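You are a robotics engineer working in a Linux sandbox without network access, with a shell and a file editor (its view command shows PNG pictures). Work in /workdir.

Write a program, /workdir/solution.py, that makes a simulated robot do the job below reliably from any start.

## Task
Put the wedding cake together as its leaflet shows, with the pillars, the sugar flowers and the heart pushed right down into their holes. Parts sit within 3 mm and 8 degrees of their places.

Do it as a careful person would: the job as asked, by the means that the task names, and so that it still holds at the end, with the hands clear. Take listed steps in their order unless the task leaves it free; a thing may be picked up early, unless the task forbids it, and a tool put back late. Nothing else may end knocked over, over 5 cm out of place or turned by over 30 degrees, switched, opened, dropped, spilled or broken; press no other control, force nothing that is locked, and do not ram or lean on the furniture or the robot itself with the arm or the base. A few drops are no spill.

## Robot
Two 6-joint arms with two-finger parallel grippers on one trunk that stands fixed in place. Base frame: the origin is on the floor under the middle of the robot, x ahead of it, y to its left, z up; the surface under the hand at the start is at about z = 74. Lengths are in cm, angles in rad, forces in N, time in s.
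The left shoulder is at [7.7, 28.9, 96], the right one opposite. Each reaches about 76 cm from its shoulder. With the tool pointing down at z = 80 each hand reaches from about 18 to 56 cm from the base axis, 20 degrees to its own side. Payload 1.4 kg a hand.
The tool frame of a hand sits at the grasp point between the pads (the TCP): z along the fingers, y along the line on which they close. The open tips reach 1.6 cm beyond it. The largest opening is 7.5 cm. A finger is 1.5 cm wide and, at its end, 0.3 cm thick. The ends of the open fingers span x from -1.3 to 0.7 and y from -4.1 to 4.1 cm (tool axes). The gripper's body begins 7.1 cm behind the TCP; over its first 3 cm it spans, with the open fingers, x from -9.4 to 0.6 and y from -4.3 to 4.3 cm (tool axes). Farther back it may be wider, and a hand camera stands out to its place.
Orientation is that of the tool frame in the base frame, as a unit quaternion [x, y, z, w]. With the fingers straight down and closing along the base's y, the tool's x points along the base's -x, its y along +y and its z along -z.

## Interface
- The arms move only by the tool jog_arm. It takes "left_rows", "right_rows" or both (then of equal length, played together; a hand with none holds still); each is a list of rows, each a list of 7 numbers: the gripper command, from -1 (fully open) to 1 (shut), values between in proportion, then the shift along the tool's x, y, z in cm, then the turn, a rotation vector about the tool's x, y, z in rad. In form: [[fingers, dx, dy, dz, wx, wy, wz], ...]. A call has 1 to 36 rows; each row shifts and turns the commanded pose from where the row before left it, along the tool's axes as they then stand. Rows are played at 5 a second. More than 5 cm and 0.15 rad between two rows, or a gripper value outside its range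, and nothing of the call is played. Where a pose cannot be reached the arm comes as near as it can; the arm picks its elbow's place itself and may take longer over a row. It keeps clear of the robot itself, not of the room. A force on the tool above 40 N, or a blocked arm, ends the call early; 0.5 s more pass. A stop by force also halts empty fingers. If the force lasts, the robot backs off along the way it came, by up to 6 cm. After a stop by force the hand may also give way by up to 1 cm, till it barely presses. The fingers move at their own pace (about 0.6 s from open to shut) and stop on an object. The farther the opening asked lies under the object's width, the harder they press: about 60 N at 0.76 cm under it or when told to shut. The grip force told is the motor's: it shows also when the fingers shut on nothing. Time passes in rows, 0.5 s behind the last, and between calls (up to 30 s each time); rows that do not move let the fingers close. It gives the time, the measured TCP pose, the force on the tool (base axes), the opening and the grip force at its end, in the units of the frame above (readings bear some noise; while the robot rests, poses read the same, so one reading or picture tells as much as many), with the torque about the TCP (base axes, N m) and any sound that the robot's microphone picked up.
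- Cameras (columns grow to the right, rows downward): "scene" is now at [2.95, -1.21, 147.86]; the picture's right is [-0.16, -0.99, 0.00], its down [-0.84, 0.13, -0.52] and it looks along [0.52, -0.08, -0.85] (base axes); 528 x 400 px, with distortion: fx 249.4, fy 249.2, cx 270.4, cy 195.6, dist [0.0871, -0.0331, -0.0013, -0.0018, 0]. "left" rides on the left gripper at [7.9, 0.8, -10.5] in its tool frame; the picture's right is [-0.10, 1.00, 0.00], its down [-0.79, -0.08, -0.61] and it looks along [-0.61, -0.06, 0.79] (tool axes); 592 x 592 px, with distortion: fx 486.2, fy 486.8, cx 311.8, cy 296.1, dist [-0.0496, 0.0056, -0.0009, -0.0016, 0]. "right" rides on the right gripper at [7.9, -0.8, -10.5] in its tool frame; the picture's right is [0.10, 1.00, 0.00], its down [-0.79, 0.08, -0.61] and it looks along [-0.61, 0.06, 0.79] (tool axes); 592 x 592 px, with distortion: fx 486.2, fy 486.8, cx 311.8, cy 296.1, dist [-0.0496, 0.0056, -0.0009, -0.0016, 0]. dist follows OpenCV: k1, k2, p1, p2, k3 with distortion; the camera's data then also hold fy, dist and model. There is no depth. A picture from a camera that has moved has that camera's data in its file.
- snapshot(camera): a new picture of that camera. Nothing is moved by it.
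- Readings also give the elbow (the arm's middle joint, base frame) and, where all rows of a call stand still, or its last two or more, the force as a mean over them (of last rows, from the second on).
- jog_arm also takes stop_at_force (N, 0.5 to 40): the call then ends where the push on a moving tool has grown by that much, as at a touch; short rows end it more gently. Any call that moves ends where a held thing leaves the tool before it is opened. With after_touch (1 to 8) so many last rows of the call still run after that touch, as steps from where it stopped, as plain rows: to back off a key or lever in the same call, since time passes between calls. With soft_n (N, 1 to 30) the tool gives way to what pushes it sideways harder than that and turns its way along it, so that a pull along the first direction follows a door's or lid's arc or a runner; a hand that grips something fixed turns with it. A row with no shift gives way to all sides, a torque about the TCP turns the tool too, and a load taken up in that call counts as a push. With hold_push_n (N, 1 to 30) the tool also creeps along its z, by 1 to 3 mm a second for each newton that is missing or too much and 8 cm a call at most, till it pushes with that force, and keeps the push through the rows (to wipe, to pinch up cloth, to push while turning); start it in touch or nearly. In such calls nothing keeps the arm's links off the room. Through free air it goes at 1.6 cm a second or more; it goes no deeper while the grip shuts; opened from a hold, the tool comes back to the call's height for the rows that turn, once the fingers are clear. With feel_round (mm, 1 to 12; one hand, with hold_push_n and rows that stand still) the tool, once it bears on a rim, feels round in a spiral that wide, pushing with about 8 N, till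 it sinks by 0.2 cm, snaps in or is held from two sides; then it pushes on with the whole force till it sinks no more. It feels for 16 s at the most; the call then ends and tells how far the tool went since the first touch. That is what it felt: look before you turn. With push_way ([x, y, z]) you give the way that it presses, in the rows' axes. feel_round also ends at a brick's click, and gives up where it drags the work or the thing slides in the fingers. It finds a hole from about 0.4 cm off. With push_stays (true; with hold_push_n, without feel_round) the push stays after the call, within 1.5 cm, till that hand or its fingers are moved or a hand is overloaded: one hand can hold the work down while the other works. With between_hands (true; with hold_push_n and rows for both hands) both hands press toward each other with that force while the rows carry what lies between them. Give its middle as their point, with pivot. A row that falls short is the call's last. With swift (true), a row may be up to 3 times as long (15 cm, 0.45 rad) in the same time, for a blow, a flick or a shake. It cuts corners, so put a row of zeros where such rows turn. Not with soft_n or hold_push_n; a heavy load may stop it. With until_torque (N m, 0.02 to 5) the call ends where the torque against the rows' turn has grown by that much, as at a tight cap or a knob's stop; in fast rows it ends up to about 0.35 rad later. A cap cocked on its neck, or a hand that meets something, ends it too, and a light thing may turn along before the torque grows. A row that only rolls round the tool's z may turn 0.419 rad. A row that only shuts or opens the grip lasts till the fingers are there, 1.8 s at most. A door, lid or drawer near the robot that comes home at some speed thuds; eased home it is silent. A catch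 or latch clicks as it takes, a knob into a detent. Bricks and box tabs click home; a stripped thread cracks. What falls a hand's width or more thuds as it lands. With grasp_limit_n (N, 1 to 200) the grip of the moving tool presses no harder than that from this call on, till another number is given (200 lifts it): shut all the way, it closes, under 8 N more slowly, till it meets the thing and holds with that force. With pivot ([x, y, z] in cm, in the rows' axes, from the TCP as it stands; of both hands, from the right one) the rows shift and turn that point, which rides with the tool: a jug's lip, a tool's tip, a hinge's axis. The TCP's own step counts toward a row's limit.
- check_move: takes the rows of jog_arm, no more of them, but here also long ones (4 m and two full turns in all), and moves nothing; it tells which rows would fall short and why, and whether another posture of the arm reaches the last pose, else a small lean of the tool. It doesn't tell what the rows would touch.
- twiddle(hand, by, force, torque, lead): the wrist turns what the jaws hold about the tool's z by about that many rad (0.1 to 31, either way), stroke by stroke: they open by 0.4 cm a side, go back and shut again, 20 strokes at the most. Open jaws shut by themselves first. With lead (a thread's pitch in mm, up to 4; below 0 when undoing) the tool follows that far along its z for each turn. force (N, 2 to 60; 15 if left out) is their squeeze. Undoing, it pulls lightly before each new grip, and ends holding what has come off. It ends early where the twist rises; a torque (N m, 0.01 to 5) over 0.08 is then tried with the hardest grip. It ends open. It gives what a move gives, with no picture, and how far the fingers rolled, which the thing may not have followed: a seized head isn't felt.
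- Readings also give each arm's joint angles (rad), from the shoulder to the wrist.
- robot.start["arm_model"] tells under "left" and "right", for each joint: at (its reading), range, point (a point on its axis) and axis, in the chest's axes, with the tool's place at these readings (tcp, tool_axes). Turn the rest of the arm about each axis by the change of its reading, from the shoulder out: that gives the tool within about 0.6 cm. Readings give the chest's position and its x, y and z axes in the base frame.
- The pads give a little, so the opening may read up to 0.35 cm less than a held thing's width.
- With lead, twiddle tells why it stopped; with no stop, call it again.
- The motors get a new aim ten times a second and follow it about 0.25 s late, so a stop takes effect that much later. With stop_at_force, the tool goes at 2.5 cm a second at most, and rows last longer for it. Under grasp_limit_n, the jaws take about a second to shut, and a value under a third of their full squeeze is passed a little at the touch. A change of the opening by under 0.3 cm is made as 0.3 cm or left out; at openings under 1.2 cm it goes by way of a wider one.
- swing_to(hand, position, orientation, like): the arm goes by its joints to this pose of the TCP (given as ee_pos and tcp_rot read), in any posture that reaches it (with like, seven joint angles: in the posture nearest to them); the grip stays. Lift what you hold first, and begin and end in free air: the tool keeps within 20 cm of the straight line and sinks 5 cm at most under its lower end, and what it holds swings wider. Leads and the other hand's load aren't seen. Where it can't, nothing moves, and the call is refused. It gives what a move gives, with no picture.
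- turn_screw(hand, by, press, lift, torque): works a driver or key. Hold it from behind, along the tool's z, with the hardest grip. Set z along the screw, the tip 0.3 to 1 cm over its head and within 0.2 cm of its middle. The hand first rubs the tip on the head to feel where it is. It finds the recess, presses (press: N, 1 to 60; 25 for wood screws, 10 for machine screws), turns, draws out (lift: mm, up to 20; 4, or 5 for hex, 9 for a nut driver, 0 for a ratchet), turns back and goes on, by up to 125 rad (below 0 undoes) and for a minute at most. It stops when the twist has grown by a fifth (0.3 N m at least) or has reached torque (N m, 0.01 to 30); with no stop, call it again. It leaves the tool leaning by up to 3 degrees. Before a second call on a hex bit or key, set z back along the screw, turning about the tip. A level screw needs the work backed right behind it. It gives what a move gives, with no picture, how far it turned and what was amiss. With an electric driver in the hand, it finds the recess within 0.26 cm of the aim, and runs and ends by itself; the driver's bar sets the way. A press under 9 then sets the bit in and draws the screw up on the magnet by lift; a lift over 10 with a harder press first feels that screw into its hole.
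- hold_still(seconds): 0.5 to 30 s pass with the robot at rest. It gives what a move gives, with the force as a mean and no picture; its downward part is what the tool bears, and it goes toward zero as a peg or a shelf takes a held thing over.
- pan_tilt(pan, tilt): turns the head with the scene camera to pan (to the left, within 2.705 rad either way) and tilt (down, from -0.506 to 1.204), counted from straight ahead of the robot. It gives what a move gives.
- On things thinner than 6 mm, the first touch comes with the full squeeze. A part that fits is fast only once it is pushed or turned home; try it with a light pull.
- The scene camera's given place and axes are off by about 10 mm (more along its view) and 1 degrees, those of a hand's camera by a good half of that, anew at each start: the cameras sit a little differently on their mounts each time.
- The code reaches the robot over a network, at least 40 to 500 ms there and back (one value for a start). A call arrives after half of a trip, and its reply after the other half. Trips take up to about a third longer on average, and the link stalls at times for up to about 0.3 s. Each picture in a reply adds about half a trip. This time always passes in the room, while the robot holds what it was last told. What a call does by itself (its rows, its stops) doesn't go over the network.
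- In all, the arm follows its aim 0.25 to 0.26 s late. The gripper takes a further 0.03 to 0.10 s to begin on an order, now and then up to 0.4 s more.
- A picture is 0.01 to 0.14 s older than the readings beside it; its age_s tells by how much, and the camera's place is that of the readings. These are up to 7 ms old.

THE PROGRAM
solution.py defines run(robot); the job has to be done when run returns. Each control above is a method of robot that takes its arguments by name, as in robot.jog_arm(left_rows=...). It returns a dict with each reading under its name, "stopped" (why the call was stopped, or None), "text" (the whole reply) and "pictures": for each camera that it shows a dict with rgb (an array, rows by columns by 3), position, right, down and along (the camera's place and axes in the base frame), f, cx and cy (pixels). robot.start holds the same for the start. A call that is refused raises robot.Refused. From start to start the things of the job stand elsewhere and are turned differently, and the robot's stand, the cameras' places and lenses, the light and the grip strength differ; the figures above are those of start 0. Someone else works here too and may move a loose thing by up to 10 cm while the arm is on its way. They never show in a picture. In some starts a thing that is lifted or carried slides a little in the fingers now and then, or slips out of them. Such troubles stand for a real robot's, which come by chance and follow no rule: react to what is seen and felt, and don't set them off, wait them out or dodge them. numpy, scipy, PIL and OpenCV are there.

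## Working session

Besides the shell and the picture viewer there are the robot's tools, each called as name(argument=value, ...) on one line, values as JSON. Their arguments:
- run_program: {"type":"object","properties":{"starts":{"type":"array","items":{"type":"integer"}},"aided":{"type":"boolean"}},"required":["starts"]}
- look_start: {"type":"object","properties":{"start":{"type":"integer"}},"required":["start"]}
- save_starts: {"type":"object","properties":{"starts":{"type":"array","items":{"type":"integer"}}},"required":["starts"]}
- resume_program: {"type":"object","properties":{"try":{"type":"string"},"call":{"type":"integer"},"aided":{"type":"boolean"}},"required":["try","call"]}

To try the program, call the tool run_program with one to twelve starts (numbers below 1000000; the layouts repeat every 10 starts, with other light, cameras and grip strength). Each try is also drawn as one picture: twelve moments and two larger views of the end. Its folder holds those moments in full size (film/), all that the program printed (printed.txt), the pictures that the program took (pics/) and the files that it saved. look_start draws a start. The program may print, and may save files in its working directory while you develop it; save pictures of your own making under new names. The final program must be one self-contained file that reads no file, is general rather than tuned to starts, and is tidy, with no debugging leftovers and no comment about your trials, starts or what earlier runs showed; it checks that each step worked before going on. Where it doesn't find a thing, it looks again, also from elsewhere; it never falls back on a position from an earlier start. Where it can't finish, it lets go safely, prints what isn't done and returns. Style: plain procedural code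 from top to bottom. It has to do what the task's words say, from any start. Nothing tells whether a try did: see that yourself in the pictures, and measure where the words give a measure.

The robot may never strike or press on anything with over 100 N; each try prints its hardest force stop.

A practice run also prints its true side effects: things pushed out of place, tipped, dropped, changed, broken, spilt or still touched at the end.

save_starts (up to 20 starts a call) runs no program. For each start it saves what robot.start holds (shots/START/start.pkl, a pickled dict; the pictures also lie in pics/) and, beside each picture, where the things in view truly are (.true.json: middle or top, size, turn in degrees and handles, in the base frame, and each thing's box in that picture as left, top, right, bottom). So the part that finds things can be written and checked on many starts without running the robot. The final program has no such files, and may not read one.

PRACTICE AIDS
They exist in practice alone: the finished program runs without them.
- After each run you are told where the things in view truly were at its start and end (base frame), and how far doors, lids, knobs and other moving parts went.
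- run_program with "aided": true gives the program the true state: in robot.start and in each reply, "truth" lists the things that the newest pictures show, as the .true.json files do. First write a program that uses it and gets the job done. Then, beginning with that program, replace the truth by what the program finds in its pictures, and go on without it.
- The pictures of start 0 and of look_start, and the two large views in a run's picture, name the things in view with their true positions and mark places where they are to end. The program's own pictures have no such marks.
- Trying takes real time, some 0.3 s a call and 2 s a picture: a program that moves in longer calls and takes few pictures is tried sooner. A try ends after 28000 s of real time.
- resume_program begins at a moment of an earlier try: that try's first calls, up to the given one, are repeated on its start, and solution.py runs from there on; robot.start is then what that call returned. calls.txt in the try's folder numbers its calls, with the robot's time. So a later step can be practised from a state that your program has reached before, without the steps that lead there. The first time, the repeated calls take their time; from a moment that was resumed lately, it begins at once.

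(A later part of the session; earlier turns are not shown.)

```bash
cd /workdir && cat dev/c1_kin.py dev/c15_parts.py dev/c2_move.py
```

```text
from itertools import combinations
from types import SimpleNamespace as Record

import cv2
import numpy as np
from scipy.optimize import least_squares
from scipy.spatial.transform import Rotation

# Lengths are in cm, angles in rad, forces in N.

HANDS = ("left", "right")
UP = np.array([0.0, 0.0, 1.0])
TABLE_Z = 74.0
HEADINGS = np.radians(np.arange(0, 360, 10.0))

# The arm: shoulder offset, upper arm, forearm, wrist link, and the TCP as seen from the wrist.
SHOULDER, UPPER_ARM, FOREARM, WRIST = 2.0, 26.4, 25.225, 7.4
TOOL = np.array([4.4, 0.0, 16.63])
ELBOW_BEND = 0.2402
JOINT_LOW = np.array([-2.4, -1.535, 0.0, -1.296, -1.536, -2.059])
JOINT_HIGH = np.array([2.4, 2.059, 2.814, 1.776, 1.536, 2.059])
STIFFNESS = np.array([80.0, 80.0, 80.0, 10.0, 10.0, 10.0])
FRICTION = np.array([0.006, 0.021, 0.012, 0.014, 0.013, 0.012])  # how far a joint trails its command
DROOP = np.array([0, 0, 0.005, 0, 0, 0])  # and how far it hangs below it
FINGERTIP = np.array([0.48, 3.97, 1.6])

# The errors that calibration finds for each arm: name, count and expected size.
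ERRORS = (("cam_shift", [0.7] * 3), ("cam_turn", [0.01] * 3), ("zero", [0.006, 0.008, 0.007, 0.045, 0.03, 0.045]),
          ("sag", [1e-6, 0.003, 0.004, 0.006, 0.006, 1e-6]), ("play", [0.001] * 6),
          ("base_shift", [0.25] * 3), ("base_turn", [0.004] * 2))
ERROR_SIZE = np.concatenate([size for _, size in ERRORS])
USUAL_PLAY = np.array([0.0024, 0.0014, 0.0006, 0.0009, 0.001, 0.002])


def unit(v):
    v = np.asarray(v, float)
    return v / np.maximum(np.linalg.norm(v, axis=-1, keepdims=True), 1e-9)


def norm(v):
    return np.linalg.norm(v, axis=-1)


def turn(axis, angle):
    """Rotation matrices about the x (0), y (1) or z (2) axis."""
    angle = np.asarray(angle, float)
    i, j = (axis + 1) % 3, (axis + 2) % 3
    m = np.zeros(angle.shape + (3, 3))
    m[..., axis, axis] = 1
    m[..., i, i] = m[..., j, j] = np.cos(angle)
    m[..., j, i] = np.sin(angle)
    m[..., i, j] = -m[..., j, i]
    return m


def rotation(vector):
    return Rotation.from_rotvec(vector).as_matrix()


def rotvec(matrix):
    return Rotation.from_matrix(matrix).as_rotvec()


def apply(matrices, vectors):
    return (matrices @ np.asarray(vectors, float)[..., None])[..., 0]


def leaning(heading, lean, roll=0.0):
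    """The tool pointing down, tipped by `lean` toward the compass direction `heading`."""
    return turn(2, heading) @ turn(1, np.pi - np.asarray(lean)) @ turn(2, roll)


def chain(arm, q):
    """Nominal tool pose, joint points and joint axes for joint angles q (..., 6)."""
    r1 = turn(2, q[..., 0])
    r2 = r1 @ turn(1, q[..., 1])
    r3 = r2 @ turn(1, q[..., 2])
    r4 = r3 @ turn(1, q[..., 3])
    rot = r4 @ turn(0, q[..., 4]) @ turn(2, q[..., 5])
    shoulder = arm.base + SHOULDER * r1[..., 0]
    elbow = shoulder + UPPER_ARM * r2[..., 2]
    knuckle = elbow + FOREARM * r3[..., 2]
    wrist = knuckle + WRIST * r4[..., 2]
    points = np.stack([arm.base + 0 * wrist, shoulder, elbow, knuckle, wrist, wrist], -2)
    axes = np.stack([r1[..., 2], r1[..., 1], r1[..., 1], r1[..., 1], r4[..., 0], rot[..., 2]], -2)
    return wrist + rot @ TOOL, rot, points, axes


def nominal_joints(arm, pos, rot):
    """Joint angles for nominal tool poses; NaN where the arm is too short."""
    w = pos - rot @ TOOL - arm.base
    q0 = np.arctan2(w[..., 1], w[..., 0])
    m = turn(2, -q0) @ rot
    pitch = (np.arctan2(m[..., 0, 2], m[..., 2, 2]) + 1) % (2 * np.pi) - 1
    r = np.hypot(w[..., 0], w[..., 1]) - SHOULDER - WRIST * np.sin(pitch)
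    z = w[..., 2] - WRIST * np.cos(pitch)
    c = (r * r + z * z - UPPER_ARM ** 2 - FOREARM ** 2) / (2 * UPPER_ARM * FOREARM)
    q2 = np.where(np.abs(c) <= 1.003, np.arccos(np.clip(c, -1, 1)), np.nan)
    q1 = np.arctan2(r, z) - np.arctan2(FOREARM * np.sin(q2), UPPER_ARM + FOREARM * np.cos(q2))
    return np.stack([q0, q1, q2, pitch - q1 - q2, np.arcsin(np.clip(-m[..., 1, 2], -1, 1)),
                     np.arctan2(m[..., 1, 0], m[..., 1, 1])], -1)


def joint_room(q):
    """How far the nearest joint is from its limit; negative out of reach."""
    return np.nan_to_num(np.minimum(q - JOINT_LOW, JOINT_HIGH - q).min(-1), nan=-9.0)


def weight_torque(points, axes, middle, weight):
    """The torque (N m) on each joint from a weight that hangs at `middle`."""
    lever = middle[..., None, :] - points
    return 0.01 * weight * (lever[..., 0] * axes[..., 1] - lever[..., 1] * axes[..., 0])


def gravity_torque(arm, q):
    pos, rot, points, axes = chain(arm, q)
    middles = [(points[..., i, :] + points[..., i + 1, :]) / 2 for i in (1, 2, 3)]
    middles += [points[..., 4, :] + reach * rot[..., 2] for reach in (1.0, 6.5)] + [pos]
    return sum((np.arange(6) <= link + 1) * weight_torque(points, axes, middle, weight)
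               for link, (weight, middle) in enumerate(zip((12.8, 8.8, 4.4, 3.4, 7.8, arm.weight), middles)))


def set_errors(arm, values):
    arm.errors = values
    parts = np.split(values, np.cumsum([len(size) for _, size in ERRORS])[:-1])
    for (name, _), part in zip(ERRORS, parts):
        setattr(arm, name, part)
    arm.base_rot = rotation([*arm.base_turn, 0])
    arm.cam_pos = arm.mount_pos + arm.cam_shift
    arm.cam_rot = arm.mount_rot @ rotation(arm.cam_turn)


def true_pose(arm, q, heading=0.0, torque=None):
    """Where the tool really is at motor readings q, after the joints last moved by `heading`."""
    torque = gravity_torque(arm, q) if torque is None else torque
    pos, rot = chain(arm, q + arm.zero + arm.sag * torque - (USUAL_PLAY + arm.play) * heading)[:2]
    return arm.base + arm.base_shift + (pos - arm.base) @ arm.base_rot.T, arm.base_rot @ rot


def joints_for(arm, pos, rot):
    """The motor readings at which the tool really has this pose."""
    pos = arm.base + (pos - arm.base - arm.base_shift) @ arm.base_rot
    q = nominal_joints(arm, pos, arm.base_rot.T @ rot) - arm.zero
    return q - arm.sag * gravity_torque(arm, q)


def make_arm(start, hand):
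    side = 1 if hand == "left" else -1
    along = unit([-0.609, -0.0597 * side, 0.791])
    right = unit(np.cross(np.cross(along, [-0.0977 * side, 0.9952, 0]), along))
    first, second = start["arm_model"][hand]["point"][:2]
    arm = Record(name=hand, side=side, base=np.array([*first[:2], second[2]]) + start["chest position"],
                 mount_pos=np.array([7.92, 0.79 * side, -10.47]),
                 mount_rot=np.column_stack([right, np.cross(along, right), along]),
                 q=None, heading=np.zeros(6), grip=-1.0, sights=[], tips=None, load=None, weight=0.0,
                 stiction=FRICTION, trail=FRICTION, droop=DROOP)
    set_errors(arm, np.zeros(len(ERROR_SIZE)))
    return arm


# ---------------------------------------------------------------- the parts

GREEN, BLUE, WHITE, WOOD, LEAF, YELLOW, PINK, RED, DARK = 2 ** np.arange(9)
PINCH = np.array([-0.15, 0.0, 1.0])  # the point between the pads at which parts are held


def ring(radius, degrees):
    return radius * np.column_stack([np.cos(np.radians(degrees)), np.sin(np.radians(degrees)), np.zeros(len(degrees))])


def turned(*profile):
    """Points on a body of revolution, from its (height, radius) pairs."""
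    return np.vstack([ring(radius, np.arange(0, 360, 22.5)) + height * UP for height, radius in profile])


STEM = ((0, 0.15), (0.12, 0.25), (1.4, 0.25))
BUD_HOLES = ring(4.5, [60, 300, 180]) + 6.7 * UP


def flower(name, count, colour, radius, height, grip):
    head = turned(*[(2.3 + (height - 2.3) * h, radius * r) for h, r in
                    ((0, 0.4), (0.18, 0.78), (0.42, 1), (0.68, 0.95), (0.88, 0.68), (1, 0.3))])
    return Record(name=name, count=count, shape=((0, 2.4, 0.25), (2.4, height, radius)), grip=grip,
                  widths=(1.3 * radius, 2 * radius), squeeze=40, lean=0.5, headings=HEADINGS, turns=36,
                  weight=0, depth=2.4, edge=STEM, ribbon=None, middle=(2.3 + height) / 2,
                  spot=(colour | LEAF, radius, (75.2, 76.2, 77.4, 78.2)),
                  looks=((colour, head), (WHITE, turned((0, 0.25), (2.0, 0.25))),
                         (LEAF, turned((2.15, 0.3), (2.45, 0.55 * radius)))))


# shape: cylinders (from, to, radius) above the foot. grip: the height at which it is gripped.
# widths: the least and most that it measures there. lean, headings: how the hand best leans on it, from which sides.
# turns: in how many turns about its axis it looks the same. depth: how far it goes into or over its place.
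# edge: the profile (height, radius) of its lower end. ribbon: the same of a tier's ribbon's upper edge.
# spot: the colour, radius and levels at which its `middle` is searched. looks: convex pieces and their colours.
LARGE_ROSE = flower("large rose", 1, RED, 2.05, 5.4, 3.9)
ROSE = flower("rose", 6, PINK, 1.35, 4.4, 3.55)
BUD = flower("rosebud", 3, YELLOW, 1.15, 4.1, 3.45)
HEART_EDGE = ((0.3, 2.4), (1.75, 3.85), (2.05, 4.55), (1.75, 5.3), (1.0, 5.55))
HEART = Record(name="heart", count=1, shape=((0, 2.6, 0.3), (2.6, 5.6, 2.1)), grip=4.6,
               widths=(0.7, 4.1), squeeze=30, lean=0.55, headings=HEADINGS[::9], turns=2,
               weight=0, depth=1.6, edge=STEM, ribbon=None, middle=4.2, spot=(YELLOW, 1.2, (74.8, 79.8)),
               looks=((YELLOW, np.array([(x, side * y, z) for y, z in HEART_EDGE for x in (-0.35, 0.35) for side in (-1, 1)])),
                      (YELLOW, turned((1.6, 0.55), (2.5, 0.55)))))
PILLAR = Record(name="pillar", count=3, shape=((0, 12.5, 0.8),), grip=9.0,
                widths=(1.3, 1.6), squeeze=40, lean=0.3, headings=HEADINGS, turns=36,
                weight=0, depth=7.0, edge=((0, 0.52), (0.6, 0.8), (3.5, 0.8)), ribbon=None,
                middle=8.0, spot=(WHITE, 0.8, (74.8, 82.5)), looks=((WHITE, turned((3.0, 0.8), (12.5, 0.8))),))
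COLLAR = Record(name="collar", count=3, shape=((0, 1.6, 1.35),), grip=1.1,
                widths=(2.2, 2.7), squeeze=40, lean=0.4, headings=HEADINGS, turns=36,
                weight=0, depth=5.5, edge=((0, 1.35), (1.6, 1.35)), ribbon=None, middle=0.8, spot=(YELLOW, 1.45, (75.0,)),
                looks=((YELLOW, turned((0, 1.35), (1.6, 1.35))), (~YELLOW, turned((0.9, 0.55)))))
MIDDLE_TIER = Record(name="middle tier", count=1,
                     shape=((0, 1.0, 5.0), (1.0, 1.4, 6.9), (1.4, 6.7, 6.1), (6.7, 9.5, 0.6)), grip=7.9,
                     widths=(0.9, 1.2), squeeze=11.5, lean=0.6, headings=HEADINGS[3::6], turns=3,
                     weight=4.0, depth=1.0, edge=((1.0, 6.9), (1.4, 6.9)), ribbon=(2.95, 6.0),
                     middle=4.0, spot=(WHITE | PINK, 6.8, (78.0,)),
                     looks=((WHITE | PINK, turned((1.0, 6.9), (1.4, 6.9), (6.3, 6.1), (6.7, 5.7))),))
TOP_TIER = Record(name="top tier", count=1, shape=((0, 5.2, 2.85),), grip=3.9,
                  widths=(4.3, 5.5), squeeze=4, lean=0.5, headings=HEADINGS, turns=36,
                  weight=0.75, depth=2.8, edge=((0, 2.9), (0.3, 2.95)), ribbon=(1.5, 2.75),
                  middle=2.6, spot=(WHITE | PINK, 3.0, (76.6,)),
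                  looks=((WHITE | PINK, turned((0.1, 2.95), (4.9, 2.75), (5.2, 2.45))),))
FLOWERS = (LARGE_ROSE, ROSE, BUD)
TIERS = (MIDDLE_TIER, TOP_TIER)  # these are soft, and narrower along the closing line while they are gripped
KINDS = (*TIERS, PILLAR, HEART, COLLAR, *FLOWERS)


def make_thing(kind, foot, axis=UP, yaw=0.0):
    return Record(kind=kind, foot=np.array(foot, float), axis=unit(axis), yaw=yaw, grip=kind.grip, widths=kind.widths,
                  squash=np.eye(3), seated=False, quality=0.0)


def middle_of(thing):
    return thing.foot + thing.kind.middle * thing.axis


def tipped_to(axis):
    """The least rotation that takes the vertical to this axis."""
    hinge = np.array([-axis[1], axis[0], 0.0])
    return rotation((unit(hinge) if norm(hinge) > 1e-6 else np.array([1.0, 0, 0])) * np.arctan2(norm(hinge), axis[2]))


def frame_of(thing):
    return tipped_to(thing.axis) @ turn(2, thing.yaw)


def held(arm):
    """The arm's load, which is known in the tool frame, as a thing in the base frame."""
    frame = arm.rot @ arm.load.frame
    spoke = frame[:, 0] @ tipped_to(frame[:, 2])
    thing = make_thing(arm.load.kind, arm.pos + arm.rot @ arm.load.foot, frame[:, 2], np.arctan2(spoke[1], spoke[0]))
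    if thing.kind in TIERS:
        thing.squash -= np.clip(1 - arm.gap / thing.kind.widths[1], 0, 0.25) * np.outer(arm.rot[:, 1], arm.rot[:, 1])
    return thing


# ---------------------------------------------------------------- moving and looking

def take_readings(world, reply):
    world.reply = reply
    for arm in world.arms.values():
        q = nominal_joints(arm, np.array(reply[arm.name + "_ee_pos"]),
                           Rotation.from_quat(reply[arm.name + "_tcp_rot"]).as_matrix())
        if arm.q is not None:
            arm.heading = np.where(np.abs(q - arm.q) > 0.004, np.sign(q - arm.q), arm.heading)
        arm.q = q
        arm.pos, arm.rot = true_pose(arm, q, arm.heading)
        arm.gap = reply[arm.name + "_finger_gap"]
        arm.force = np.array(reply[arm.name + "_force"])


def rows_through(arm, aims, grip):
    """Rows for jog_arm that lead the commanded pose through these joint angles."""
    pos, rot = chain(arm, np.vstack([arm.aim, aims]))[:2]
    back = rot[:-1].transpose(0, 2, 1)
    steps = np.hstack([apply(back, np.diff(pos, axis=0)), rotvec(back @ rot[1:])])
    return [[float(grip), *map(float, step)] for step in steps]


def effort(arm, way):
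    """The length of each step of a way through joint angles, in rows at full speed."""
    pos, rot = chain(arm, way)[:2]
    turns = np.arccos(np.clip(((rot[..., :-1, :, :] * rot[..., 1:, :, :]).sum((-1, -2)) - 1) / 2, -1, 1))
    return np.maximum(norm(np.diff(pos, axis=-2)) / 4.8, turns / 0.145)


def spaced(arm, start, aims, longest=1.0):
    """The way from `start` through the joint angles, cut into steps of at most so many rows."""
    out = []
    for aim in aims:
        count = int(8 * effort(arm, np.linspace(start, aim, 9)).max() / longest) + 1
        out.extend(np.linspace(start, aim, count + 1)[1:])
        start = aim
    return np.array(out)


def take_over(world, arm):
    """Make the arm's present pose its commanded one, which is unknown at first and after a stop."""
    arm.aim = arm.q
    pos, rot = chain(arm, arm.q)[:2]
    try:
        take_readings(world, world.robot.swing_to(hand=arm.name, position=pos.tolist(),
                                                  orientation=Rotation.from_matrix(rot).as_quat().tolist()))
    except world.robot.Refused:
        pass


def play(world, arm, aims, **options):
    """Command the joint angles, one in each row. Tells whether all of them were played."""
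    pos, _, points, axes = chain(arm, np.array(aims))
    aims = aims - arm.droop - weight_torque(points, axes, pos, arm.weight) / STIFFNESS
    aims = spaced(arm, arm.aim, np.clip(aims, JOINT_LOW + 0.005, JOINT_HIGH - 0.005))
    for first in range(0, len(aims), 36):
        part = aims[first:first + 36]
        reply = world.robot.jog_arm(**{arm.name + "_rows": rows_through(arm, part, arm.grip)}, **options)
        arm.aim = part[-1]
        take_readings(world, reply)
        if reply["stopped"] or "out of reach" in reply["text"]:
            take_over(world, arm)
            return False
    return True


def strain(arm, q):
    """Each joint's friction at joint angles q, as a share of its usual one: the shoulder's grows with its load."""
    return np.where(np.arange(6) == 1, (np.abs(gravity_torque(arm, q)) + 2) / 10, 1)


def glide(world, arm, aims, speed=0.85, touching=False):
    """Ease through the joint angles, leading each joint by its friction, which is learned in free air."""
    way = np.vstack([arm.q, spaced(arm, arm.q, aims, 0.25)])
    gone = np.concatenate([[0], np.cumsum(effort(arm, way) + 1e-6)])
    count = np.ceil(gone[-1] / speed + 2.2)
    row = np.arange(count)
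    pace = np.minimum(1, np.minimum((row + 0.6) / 2.2, (count - row - 0.4) / 3))
    q = np.column_stack([np.interp(np.cumsum(pace) / pace.sum() * gone[-1], gone, joint) for joint in way.T])
    turning = np.clip(np.diff(np.vstack([arm.q, q]), axis=0) / pace[:, None] / 0.003, -1, 1)
    led = q + turning * arm.trail * strain(arm, q)
    if not play(world, arm, np.vstack([led, led[-1], led[-1], q[-1]])):
        return False
    DEV.glides.append((arm.name, speed, count, q[-1], q[-1] - way[0], turning[-1], q[-1] - arm.q, arm.trail, bool(arm.load), arm.droop))  #D
    if not touching:
        last_way = np.trunc(turning[-3:].mean(0))
        short = np.clip(q[-1] - arm.q, -0.01, 0.01) * last_way
        arm.trail = np.clip(arm.trail + 0.12 * short, 0.3 * FRICTION, 2.2 * FRICTION)
        arm.droop = np.clip(arm.droop - 0.1 * short * last_way, -1.2 * FRICTION, 1.2 * FRICTION)
    return True


def straight_way(arm, start, goal, count):
    """Joint angles (..., count, 6) on which the tool goes straight from one posture to another."""
    (p, r), (p_goal, r_goal) = chain(arm, start)[:2], chain(arm, goal)[:2]
    share = np.linspace(0, 1, count)[:, None]
    turns = rotvec(np.nan_to_num(np.swapaxes(r, -1, -2) @ r_goal).reshape(-1, 3, 3)).reshape(p.shape)
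    steps = rotation((turns[..., None, :] * share).reshape(-1, 3)).reshape(p.shape[:-1] + (count, 3, 3))
    return nominal_joints(arm, p[..., None, :] + (p_goal - p)[..., None, :] * share, r[..., None, :, :] @ steps)


def slide(world, arm, pos, rot, speed=0.5, touching=False):
    """Go straight to a pose, or as far toward it as the arm reaches."""
    goal = joints_for(arm, pos, rot)
    if joint_room(goal) < 0:
        share = np.linspace(0, 1, 12)[:, None]
        way = joints_for(arm, arm.pos + share * (pos - arm.pos), rot)
        goal = np.vstack([arm.q, way[joint_room(way) > 0]])[-1]
    way = straight_way(arm, arm.q, goal, 7)[1:]
    return glide(world, arm, np.vstack([way[joint_room(way) > 0], goal]), speed, touching)


def levers(arm, point):
    """How far a point of the tool goes for a turn of each joint, (3, 6)."""
    pos, rot, points, axes = chain(arm, arm.q + arm.zero)
    return np.cross(axes, pos + rot @ point - points).T


def nudge(world, arm, point, target, within=0.06, height_within=0.2, tries=6):
    """Bring a point of the tool right to a target by short pulses that overcome the joints' stiction."""
    for attempt in range(tries + 1):
        miss = target - arm.pos - arm.rot @ point
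        if attempt == tries or norm(miss[:2]) < within and abs(miss[2]) < height_within:
            return miss
        lever, start, wanted = levers(arm, point), arm.q, np.zeros(6)
        if abs(miss[2]) > height_within:
            wanted[[1, 3, 4]] = np.linalg.solve(lever[:, [1, 3, 4]], miss)
        else:
            wanted[[3, 4]] = np.linalg.solve(lever[:2, [3, 4]], miss[:2])
        wanted = np.clip(wanted, -0.06, 0.06) * (np.abs(wanted) * norm(lever.T) > within / 2)
        far, way = np.abs(wanted) > 0.012, np.sign(wanted)
        lead = way * arm.stiction * strain(arm, start)
        play(world, arm, [start + lead + wanted * np.where(far, 1.2, 2.2), start + wanted + 0.8 * far * lead, start + wanted])
        DEV.nudges.append((arm.name, start, wanted, arm.q - start, arm.stiction, arm.trail, arm.droop, arm.weight, DEV.n))  #D
        short = np.clip(way * (wanted - (arm.q - start)), -0.004, 0.004)
        arm.stiction = np.clip(arm.stiction + 0.7 * short, 0.5 * FRICTION, 2.2 * FRICTION)


def set_opening(world, arm, gap, squeeze=None):
    arm.grip = float(np.clip(1 - 2 * gap / 7.5, -1, 1))
    play(world, arm, [arm.q], **({} if squeeze is None else {"grasp_limit_n": squeeze}))


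def look(world, arm=None):
    """A new picture from this arm's camera, or from the head's, with the camera's corrected pose."""
    name = arm.name if arm else "scene"
    shot = world.robot.snapshot(camera=name)["pictures"][name]
    view = Record(arm=arm, rgb=np.asarray(shot["rgb"]), colours=None, dist=np.array(shot.get("dist", np.zeros(5)), float),
                  matrix=np.array([[shot["f"], 0, shot["cx"]], [0, shot.get("fy", shot["f"]), shot["cy"]], [0, 0, 1]]),
                  pos=np.array(shot["position"], float), rot=np.column_stack([shot["right"], shot["down"], shot["along"]]))
    if arm:
        rot = view.rot @ arm.mount_rot.T
        view.q = nominal_joints(arm, view.pos - rot @ arm.mount_pos, rot)
        view.heading, view.gap = arm.heading, arm.gap
        place_view(view)
    return view


def place_view(view):
    view.tool_pos, view.tool_rot = true_pose(view.arm, view.q, view.heading)
    view.pos = view.tool_pos + view.tool_rot @ view.arm.cam_pos
    view.rot = view.tool_rot @ view.arm.cam_rot


def project(view, points):
    """Pixels of base-frame points (..., 3)."""
    local = (np.asarray(points, float) - view.pos) @ view.rot
    depth = np.maximum(local[..., 2], 0.5)
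    x, y = np.clip(local[..., 0] / depth, -1.6, 1.6), np.clip(local[..., 1] / depth, -1.6, 1.6)
    k1, k2, p1, p2, k3 = view.dist
    r2 = x * x + y * y
    gain = 1 + r2 * (k1 + r2 * (k2 + r2 * k3))
    u = x * gain + 2 * p1 * x * y + p2 * (r2 + 2 * x * x)
    v = y * gain + p1 * (r2 + 2 * y * y) + 2 * p2 * x * y
    return np.stack([view.matrix[0, 0] * u + view.matrix[0, 2], view.matrix[1, 1] * v + view.matrix[1, 2]], -1)


def straighten(view, pixels):
    """Pixels as points (x, y, 1) in the camera's frame."""
    flat = cv2.undistortPoints(np.asarray(pixels, float).reshape(-1, 1, 2), view.matrix, view.dist)
    return np.hstack([flat[:, 0], np.ones((len(flat), 1))])


def on_level(view, pixels, z):
    """Where the rays through these pixels meet the level plane at height z."""
    rays = straighten(view, pixels) @ view.rot.T
    return view.pos + rays * (z - view.pos[2]) / np.minimum(rays[:, 2:], -1e-3)
```

```bash
cd /workdir && cat dev/c3_cal.py dev/c4_plan.py dev/c5_grasp.py
```

```text
# ---------------------------------------------------------------- calibrating on the bottom tier

CAKE_TOP, PILLAR_TOP, MIDDLE_TOP, DOWEL_TOP, SUMMIT = 82.2, 87.7, 93.4, 96.2, 98.6

# The bottom tier's holes: six for roses, three for pillars, one for the large rose.
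CAKE_HOLES = np.vstack([ring(8.1, [30, 90, 150, 210, 270, 330]), ring(4.6, [0, 120, 240]), [[0, 0, 0]]])
HOLE_WIDTHS = np.array([0.6] * 6 + [1.7] * 3 + [0.6])


def cake_holes(cake):
    return CAKE_HOLES @ turn(2, cake[2]).T + [cake[0], cake[1], CAKE_TOP]


def dark_spots(view):
    """Round dark spots on an even, lighter ground: column, row and area of each."""
    grey = cv2.GaussianBlur(view.rgb.astype(np.float32).mean(2), (0, 0), 0.8)
    ground = cv2.morphologyEx(grey, cv2.MORPH_CLOSE, np.ones((75, 75), np.uint8))
    count, labels, stats, _ = cv2.connectedComponentsWithStats((grey < 0.62 * ground).astype(np.uint8))
    spots = []
    for i in range(1, count):
        x, y, w, h, area = stats[i]
        if area < 15 or max(w, h) > 85 or area < 0.5 * w * h or min(x, y) < 6 \
                or x + w > grey.shape[1] - 6 or y + h > grey.shape[0] - 6:
            continue
        box = np.s_[y - 6:y + h + 6, x - 6:x + w + 6]
        spot = (labels[box] == i).astype(np.uint8)
        near = cv2.dilate(spot, np.ones((7, 7), np.uint8))
        around = grey[box][cv2.dilate(spot, np.ones((13, 13), np.uint8)) > near]
        level = np.median(around)
        if around.min() < 0.72 * level or level < 45 or grey[box][spot > 0].min() > 0.45 * level:
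            continue
        weight = np.clip((0.85 - grey[box] / level) / 0.4, 0, 1) * near
        rows, columns = np.mgrid[box]
        spots.append([(columns * weight).sum() / weight.sum(), (rows * weight).sum() / weight.sum(), weight.sum()])
    return np.array(spots).reshape(-1, 3)


def holes_on_level(view, z, spots=None):
    """The dark spots taken as holes in a level top at height z: pixels, places and widths."""
    spots = dark_spots(view) if spots is None else spots
    if not len(spots):
        return np.zeros((0, 2)), np.zeros((0, 3)), np.zeros(0)
    places = on_level(view, spots[:, :2], z)
    depth = (places - view.pos) @ view.rot[:, 2]
    area = spots[:, 2] * np.abs(depth) ** 3 / abs(view.pos[2] - z) / view.matrix[0, 0] ** 2
    return spots[:, :2], places, 2 * np.sqrt(area / np.pi)


def match_holes(view, holes, widths, reach):
    """Pair the picture's holes with the known ones, which may seem shifted by up to `reach`."""
    pixels, places, seen_widths = holes_on_level(view, holes[0, 2])
    unlike = 99 * (np.abs(np.log(seen_widths[:, None] / widths)) > 0.4)
    offsets = places[:, None] - holes
    slack = 0.3 + 0.28 * reach
    best, pairs = 0, (pixels[:0], np.zeros(0, int))
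    for shift in offsets[norm(offsets) + unlike < reach]:
        misses = norm(offsets - shift) + unlike
        good = misses.min(1) < slack
        score = (1.3 * slack - misses.min(1)[good]).sum()
        if score > best:
            best, pairs = score, (pixels[good], misses.argmin(1)[good])
    return pairs


def find_fingertips(views):
    """The two open fingertips, as the dark points that stay put from picture to picture."""
    grey = np.percentile([view.rgb.mean(2) for view in views], 93, axis=0).astype(np.float32)
    level = 0.28 * np.median(grey[150:200, 200:420]) + 0.72 * np.percentile(grey[300:420], 10)
    fine = cv2.resize(grey[150:350], None, fx=4, fy=4)
    _, labels, stats, _ = cv2.connectedComponentsWithStats((fine < level).astype(np.uint8))
    tips = []
    for i in 1 + np.argsort(-stats[1:, 4])[:2]:
        rows, columns = np.nonzero(labels[:, 400:2000] == i)
        if len(rows):
            tips.append([(columns[rows < rows.min() + 12].mean() + 400.5) / 4 - 0.5, rows.min() / 4 + 149.5])
    tips = np.array(sorted(tips))
    if len(tips) < 2 or not 220 < tips[1, 0] - tips[0, 0] < 350 or abs(tips[1, 1] - tips[0, 1]) > 45:
        return None
    return straighten(views[0], tips)[:, :2]


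def calibrate(world):
    """Fit both arms' errors and the cake's place to all sights of the cake's holes so far."""
    arms = [arm for arm in world.arms.values() if arm.sights]
    data = []
    for arm in arms:
        q, heading = (np.array([getattr(sight, key) for sight in arm.sights]) for key in ("q", "heading"))
        which = np.concatenate([np.full(len(sight.holes), i) for i, sight in enumerate(arm.sights)])
        data.append((q, heading, gravity_torque(arm, q), which, np.concatenate([s.holes for s in arm.sights]),
                     np.vstack([sight.rays for sight in arm.sights])))

    def misses(values):
        out = [values[3:], (values[:3] - world.cake_guess) / [4, 4, 0.2]]
        holes = cake_holes(values[:3])
        for arm, part, (q, heading, torque, which, index, rays) in zip(arms, values[3:].reshape(len(arms), -1), data):
            set_errors(arm, part * ERROR_SIZE)
            pos, rot = true_pose(arm, q, heading, torque)
            local = (np.einsum("nji,nj->ni", rot[which], holes[index] - pos[which]) - arm.cam_pos) @ arm.cam_rot
            out.append(486 * (local[:, :2] / local[:, 2:] - rays).ravel())
            if arm.tips is not None:
                local = (FINGERTIP * [[1, -1, 1], [1, 1, 1]] - arm.cam_pos) @ arm.cam_rot
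                out.append(900 * (local[:, :2] / local[:, 2:] - arm.tips).ravel())
        return np.concatenate(out)

    first = np.concatenate([world.cake] + [arm.errors / ERROR_SIZE for arm in arms])
    fit = least_squares(misses, first, loss="soft_l1", f_scale=2.5, max_nfev=25)
    world.cake = fit.x[:3]
    left = misses(fit.x)[len(first):]
    take_readings(world, world.reply)
    return float(np.percentile(np.abs(left), 95))


def add_sight(world, view, reach):
    pixels, index = match_holes(view, cake_holes(world.cake), HOLE_WIDTHS, reach)
    if len(set(index)) == len(index) >= 5:
        view.arm.sights.append(Record(q=view.q, heading=view.heading, holes=index,
                                      rays=straighten(view, pixels)[:, :2]))
        return True
    return False


# ---------------------------------------------------------------- keeping clear

# A finger as rows of balls: z, radius and the x of each ball.
FINGER = ((1.3, 0.3, (-0.3, 0.25)), (0.5, 0.35, (-0.95, -0.3, 0.3)), (-0.5, 0.45, (-1.6, -0.7, 0.25)),
          (-1.8, 0.6, (-2.3, -1.05, 0.15)), (-3.3, 0.8, (-3.1, -1.55, 0.0)), (-5.0, 0.95, (-4.1, -2.05, 0.0)),
          (-6.5, 1.1, (-5.0, -2.5, 0.0)))
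PALM = [(x, y, -8.7, 1.9) for x in (-7.8, -5.3, -2.8, -0.3) for y in (-4.3, -1.5, 1.5, 4.3)]
MOTOR = [(-4.4, 0, -12, 3.4), (-4.4, 0, -15.5, 3.6), (-4.4, 0, -19, 3.6)]
BRACKET = [(x, 0, -12, 1.3) for x in (0.5, 3.0, 5.5)]
BODY = [(-6, 0, 0, 20, 46, 2.5, 91.5), (6, 30, 0, 0, 0, 6.5, 102), (6, -30, 0, 0, 0, 6.5, 102)]


def hand_balls(arm, gap):
    """Balls (x, y, z, radius) that cover a hand, in its tool frame."""
    fingers = [(x, side * (gap / 2 + r), z, r) for z, r, xs in FINGER for x in xs for side in (-1, 1)]
    return np.array(fingers + PALM + MOTOR + BRACKET + [(8.6, 0.8 * arm.side, -11.4, 2.2)])


def arm_balls(arm, q, gap):
    """Middles (..., n, 3) and radii of the balls that cover the whole arm at joint angles q."""
    pos, rot = true_pose(arm, q)
    hand = hand_balls(arm, gap)
    joints = chain(arm, q + arm.zero)[2]
    links = [joints[..., i, :] * (1 - s) + joints[..., i + 1, :] * s
             for i, shares in ((3, (0.5, 1.0)), (2, (0.2, 0.4, 0.6, 0.8, 1.0)), (1, (0.3, 0.55, 0.8, 1.0)))
             for s in shares]
    middles = np.concatenate([pos[..., None, :] + hand[:, :3] @ np.swapaxes(rot, -1, -2), np.stack(links, -2)], -2)
    return middles, np.concatenate([hand[:, 3], np.full(len(links), 4.8)])


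def distance_to(solids, points, flat=0.0):
    """From points (or level discs of radius `flat`) to the nearest solid.

    A solid stands on the table: x, y, yaw, half length, half width, rounding and top.
    """
    nearest = points[..., 2] - TABLE_Z
    for x, y, yaw, length, width, rounding, top in solids:
        dx, dy, c, s = points[..., 0] - x, points[..., 1] - y, np.cos(yaw), np.sin(yaw)
        along, across = np.abs(c * dx + s * dy) - length, np.abs(c * dy - s * dx) - width
        beside = np.hypot(np.maximum(along, 0), np.maximum(across, 0)) - rounding - flat \
            + np.minimum(np.maximum(along, across), 0)
        above = points[..., 2] - top
        nearest = np.minimum(nearest, np.where((beside > 0) & (above > 0), np.hypot(beside, above), np.maximum(beside, above)))
    return nearest


def between_arms(first, second):
    """The gap between sets of balls: the first (..., n, 3), the second (m, 3)."""
    (a, a_radii), (b, b_radii) = first, second
    squares = (a * a).sum(-1)[..., None] + (b * b).sum(-1) - 2 * a @ b.T
    return (np.sqrt(np.maximum(squares, 0)) - a_radii[:, None] - b_radii).min((-1, -2))


def solids_of(world, things, gripped=None):
    """The fixtures and these things as solids, but for the piece that is to be gripped at this point."""
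    solids = BODY + [solid for fixture in world.fixtures.values() for solid in fixture]
    for thing in things:
        upright, lying = abs(thing.axis[2]), norm(thing.axis[:2])
        for low, high, radius in thing.kind.shape:
            middle, half = thing.foot + thing.axis * (low + high) / 2, (high - low) / 2
            if gripped is None or norm(gripped - middle) > half or norm(np.cross(gripped - middle, thing.axis)) > 0.01:
                solids.append((*middle[:2], np.arctan2(thing.axis[1], thing.axis[0]), half * lying, radius * (1 - upright),
                               radius * upright, middle[2] + half * upright + radius * lying))
    return solids


def clearance(world, arm, q, gap=None, gripped=None, loaded=True, alone=False):
    """The room around the arm and its load at joint angles q (..., 6); -9 out of reach."""
    room = np.full(q.shape[:-1], -9.0)
    good = (joint_room(q) > 0.04) & (np.nan_to_num(q[..., 2]) > 0.2)
    if good.any():
        other = other_arm(world, arm)
        solids = solids_of(world, world.things + ([held(other)] if other.load else []), gripped)
        middles, radii = arm_balls(arm, q[good], arm.gap if gap is None else gap)
        free = (distance_to(solids, middles[:, :-4]) - radii[:-4]).min(-1)
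        if loaded and arm.load:
            pos, rot = true_pose(arm, q[good])
            for low, high, radius in arm.load.kind.shape:
                ball = min(radius, (high - low) / 2)
                heights = np.linspace(low + ball, high - ball, int((high - low) / 1.6) + 1)[:, None]
                points = pos[:, None] + (arm.load.foot + heights * arm.load.frame[:, 2]) @ np.swapaxes(rot, -1, -2)
                free = np.minimum(free, distance_to(solids, points, radius - ball).min(-1) - ball)
        if not alone:
            free = np.minimum(free, between_arms((middles, radii), arm_balls(other, other.q, other.gap)) - 3.0)
        room[good] = free
    return room


def other_arm(world, arm):
    return world.arms[HANDS[arm.name == "left"]]


def find_route(world, arm, goal, margin=3.0):
    """Joint angles that lead to the goal with room to spare, a heavy load upright; None if there are none."""
    ends = np.array([arm.q, goal])
    (pos, rot), end_room = chain(arm, ends)[:2], clearance(world, arm, ends)
    stops = ends[:, None] + np.zeros((2, 400, 6))
    spread = np.linspace(0, 1, 400)[:, None]
    for end in (0, 1):
        shift = world.random.uniform([-22, -14, 0], [6, 14, 22], (400, 3)) * spread ** 0.7
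        shift += (pos[1 - end] - pos[end]) * world.random.uniform(0, 0.4, (400, 1)) * spread
        tip = turn(1, world.random.uniform(-0.9, 0.2, 400) * spread[:, 0] * (arm.weight == 0))
        stops[end] = nominal_joints(arm, pos[end] + shift, rot[end] @ tip)
    corners = np.stack([arm.q + 0 * stops[0], *stops, goal + 0 * stops[0]], 1)
    corners[0, 1:3] = ends
    corners = corners[(joint_room(corners[:, 1:3]).min(1) > 0) | (np.arange(400) == 0)]
    if arm.weight:
        ways = straight_way(arm, corners[:, :-1], corners[:, 1:], 12).reshape(len(corners), -1, 6)
    else:
        ways = np.linspace(corners[:, :-1], corners[:, 1:], 12, axis=2).reshape(len(corners), -1, 6)
    ways = ways[joint_room(ways[:, 1:]).min(1) > 0.0]
    best, route = -0.9 * margin, None
    for way in ways[np.argsort(effort(arm, ways).sum(1))]:
        way = np.vstack([arm.q, spaced(arm, arm.q, way[1:], 0.45)]) if effort(arm, way).max() > 0.45 else way
        points = chain(arm, way)[0]
        wanted = np.minimum(margin, (np.maximum(end_room, -1) - 0.3 + 0.3 * norm(points[:, None] - pos)).min(1))
        room = clearance(world, arm, way[2:])
        spare = np.where(room < np.minimum(wanted[2:], 0.8), -9, room - wanted[2:]).min()
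        if spare > best:
            best, route = spare, way
        if spare > -0.3:
            break
    return route


def travel(world, arm, goal):
    """Go to the joint angles around whatever is in the way. Tells whether the arm got there."""
    route = find_route(world, arm, goal) if joint_room(goal) > 0 else None
    return route is not None and glide(world, arm, route, 0.5 if arm.weight else 0.9)


def park(world, arm):
    goal = np.array([0.75 * arm.side, -0.3, 1.6, 1.4, 0, 0])
    return norm(arm.q - goal) < 0.1 or travel(world, arm, goal)


def travel_to_best(world, arm, postures, scores):
    """Go to the best of the postures to which there is a way. Gives its number, or None."""
    scores = np.array(scores, float)
    for _ in range(4):
        if not len(scores) or scores.max() < -8:
            break
        best = scores.argmax()
        if travel(world, arm, postures[best]):
            return best
        scores[norm(postures - postures[best]) < 0.25] = -9
    return None


def viewpoints(world, arm, target, near, far, rows=(-0.35, -0.2), count=9000):
    """Postures that put the target in the picture, clear of the fingers, with their lines of sight and distances."""
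    random = world.random.uniform
    facing = np.arctan2(*(target - arm.base)[1::-1])
    rots = leaning(facing + random(-2.4, 2.4, count), random(-0.5, 1.6, count), random(-1.8, 1.8, count))
    rays = apply(rots @ arm.cam_rot, unit(random([-0.1, rows[0], 1], [0.1, rows[1], 1], (count, 3))))
    distances = random(near, far, count)
    q = joints_for(arm, target - rays * distances[:, None] - rots @ arm.cam_pos, rots)
    good = np.flatnonzero((joint_room(q) > 0.08) & (rays[:, 2] < 0))[:1500]
    good = good[clearance(world, arm, q[good]) > 1.8]
    return q[good], rays[good], distances[good]


def open_view(world, arm, target, rays, without=None):
    """How widely the lines of sight to the target pass everything else, the other arm too."""
    back = np.array([1.0, 1.6, 2.3, 3, 4, 5, 6, 7, 8.5, 10, 12, 14, 17, 20])
    points = target - rays[:, None] * back[:, None]
    other = other_arm(world, arm)
    middles, radii = arm_balls(other, other.q, other.gap)
    solids = solids_of(world, [thing for thing in world.things if thing is not without])
    return np.minimum(distance_to(solids, points), (norm(points[:, :, None] - middles) - radii).min(-1)).min(-1)


# ---------------------------------------------------------------- choosing postures

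SEAT_LEANS = np.radians(np.arange(10, 81, 10.0))
ANY_LEANS = np.radians(np.arange(-170, 181, 10.0))
LYING = 1.2  # the tilt of a flower that rests on its head and the end of its stem


def open_gap(thing):
    return np.clip(thing.widths[1] + 1.4, 2.4, 7.5)


def ease_of(q):
    """A preference for postures away from the joints' limits and from the stretched arm."""
    return np.minimum(joint_room(q), 0.3) + np.minimum(np.nan_to_num(q[..., 2]), 0.7) \
        - 0.1 * np.nan_to_num(np.abs(q[..., 4:])).sum(-1)


def rate(world, arm, pos, rot, steps, gripped=None, least=-0.1):
    """How good many tool poses are over steps of (rise, way back along the fingers, opening); -9 if they won't do."""
    room = np.full(len(pos), 9.0)
    for rise, back, gap in steps:
        live = room > least
        q = joints_for(arm, pos[live] + rise * UP - back * rot[live, :, 2], rot[live])
        room[live] = np.minimum(room[live], clearance(world, arm, q, gap, gripped, loaded=False, alone=True))
    return np.where(room > least, np.interp(room, (-1, 0, 0.6), (-3, 0, 1.2)) + ease_of(joints_for(arm, pos, rot)), -9)


def seat_scores(world, arm, seat, foot, rots):
    """How good these orientations of the tool are for putting a part, held with its foot there, into the seat."""
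    depth, width = seat.travel, seat.kind.widths[1]
    steps = ((-depth, 0, width + 0.6), (-depth / 2, 0, width), (0, 0, width), (2.2, 0, width), (-depth, 3.5, width + 0.6))
    return rate(world, arm, seat.point - rots @ foot, rots, steps)


def seat_merits(world, seat):
    """For each hand, how good each lean on the part and each side to grip it from is for this seat."""
    kind, merits = seat.kind, {hand: [] for hand in HANDS}
    for lean in SEAT_LEANS:
        rots = leaning(world.cake[2] + kind.headings, lean)
        for hand, arm in world.arms.items():
            scores = seat_scores(world, arm, seat, PINCH - kind.grip * rots[0, 2], rots)
            merits[hand].append(np.tile(scores.reshape(kind.turns, -1).max(0), kind.turns) - 0.8 * abs(lean - kind.lean))
    return {hand: np.array(merit) for hand, merit in merits.items()}


def grasp_scores(world, arm, thing, rots, least=-0.1):
    """How good these orientations of the tool are for gripping a part and lifting it."""
    gap, point = open_gap(thing), grip_point(thing)
    steps = ((0, 0, gap), (0, 2, gap), (0, 4.5, gap), (lift_for(world, thing), 0, thing.widths[1]))
    return rate(world, arm, point - rots @ PINCH, rots, steps, point, least) - np.abs(rots[:, 2, 1])


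def grip_point(thing):
    return thing.foot + thing.grip * thing.axis


def lift_for(world, thing):
    """How far the thing has to be lifted to come clear of its holder."""
    return 1.5 + max(support_at(world, grip_point(thing) + UP) - thing.foot[2], 0)


def best_grasp(world, thing, merits, leans=SEAT_LEANS):
    """The best way to grip the thing across its axis, given each hand's merit at each lean."""
    best = Record(score=-9.0, thing=thing)
    for hand, merit in merits.items():
        arm, useful = world.arms[hand], merit > -4
        if useful.any():
            rots = frame_of(thing) @ leaning(thing.kind.headings, leans[:, None])[useful]
            scores = grasp_scores(world, arm, thing, rots) + merit[useful]
            if scores.max() > best.score:
                best = Record(score=scores.max(), thing=thing, arm=arm, rot=rots[scores.argmax()],
                              grip=thing.grip, widths=thing.widths)
    return best


def grasp_to_lay_down(world, thing):
    """The best grip that only serves to lay the part down elsewhere."""
    slant = np.abs(ANY_LEANS - LYING * (thing.kind in FLOWERS) - 0.15)
    slant = np.minimum(slant, np.abs(ANY_LEANS + LYING - 0.15))
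    merit = np.tile(3 - 1.5 * np.maximum(slant[:, None] - 0.65, 0), len(thing.kind.headings))
    return best_grasp(world, thing, dict.fromkeys(HANDS, merit), ANY_LEANS)


def grasp_in_corner(world, thing):
    """Such a grip for a part that is hemmed in: askew, by a flower's stem, or brushing what is beside it."""
    best, kind = Record(score=-9.0, thing=thing), thing.kind
    across = frame_of(thing) @ leaning(HEADINGS, ANY_LEANS[:, None]).reshape(-1, 3, 3)
    ways = [(kind.grip, kind.widths, 0.0)] + [(kind.grip, kind.widths, 0.45), (1.0, (0.5, 0.6), 0.0)] * (kind in FLOWERS)
    for grip, widths, skew in ways:
        trial = Record(**dict(vars(thing), grip=grip, widths=widths))
        rots = across @ rotation(world.random.uniform(-1, 1, (len(across), 3)) * [skew, 0.1, skew])
        for arm in world.arms.values():
            scores = grasp_scores(world, arm, trial, rots, -0.6) + 2 - np.abs(rots[:, :, 1] @ thing.axis)
            if scores.max() > best.score:
                best = Record(score=scores.max(), thing=thing, arm=arm, rot=rots[scores.argmax()], grip=grip, widths=widths)
    return best
```

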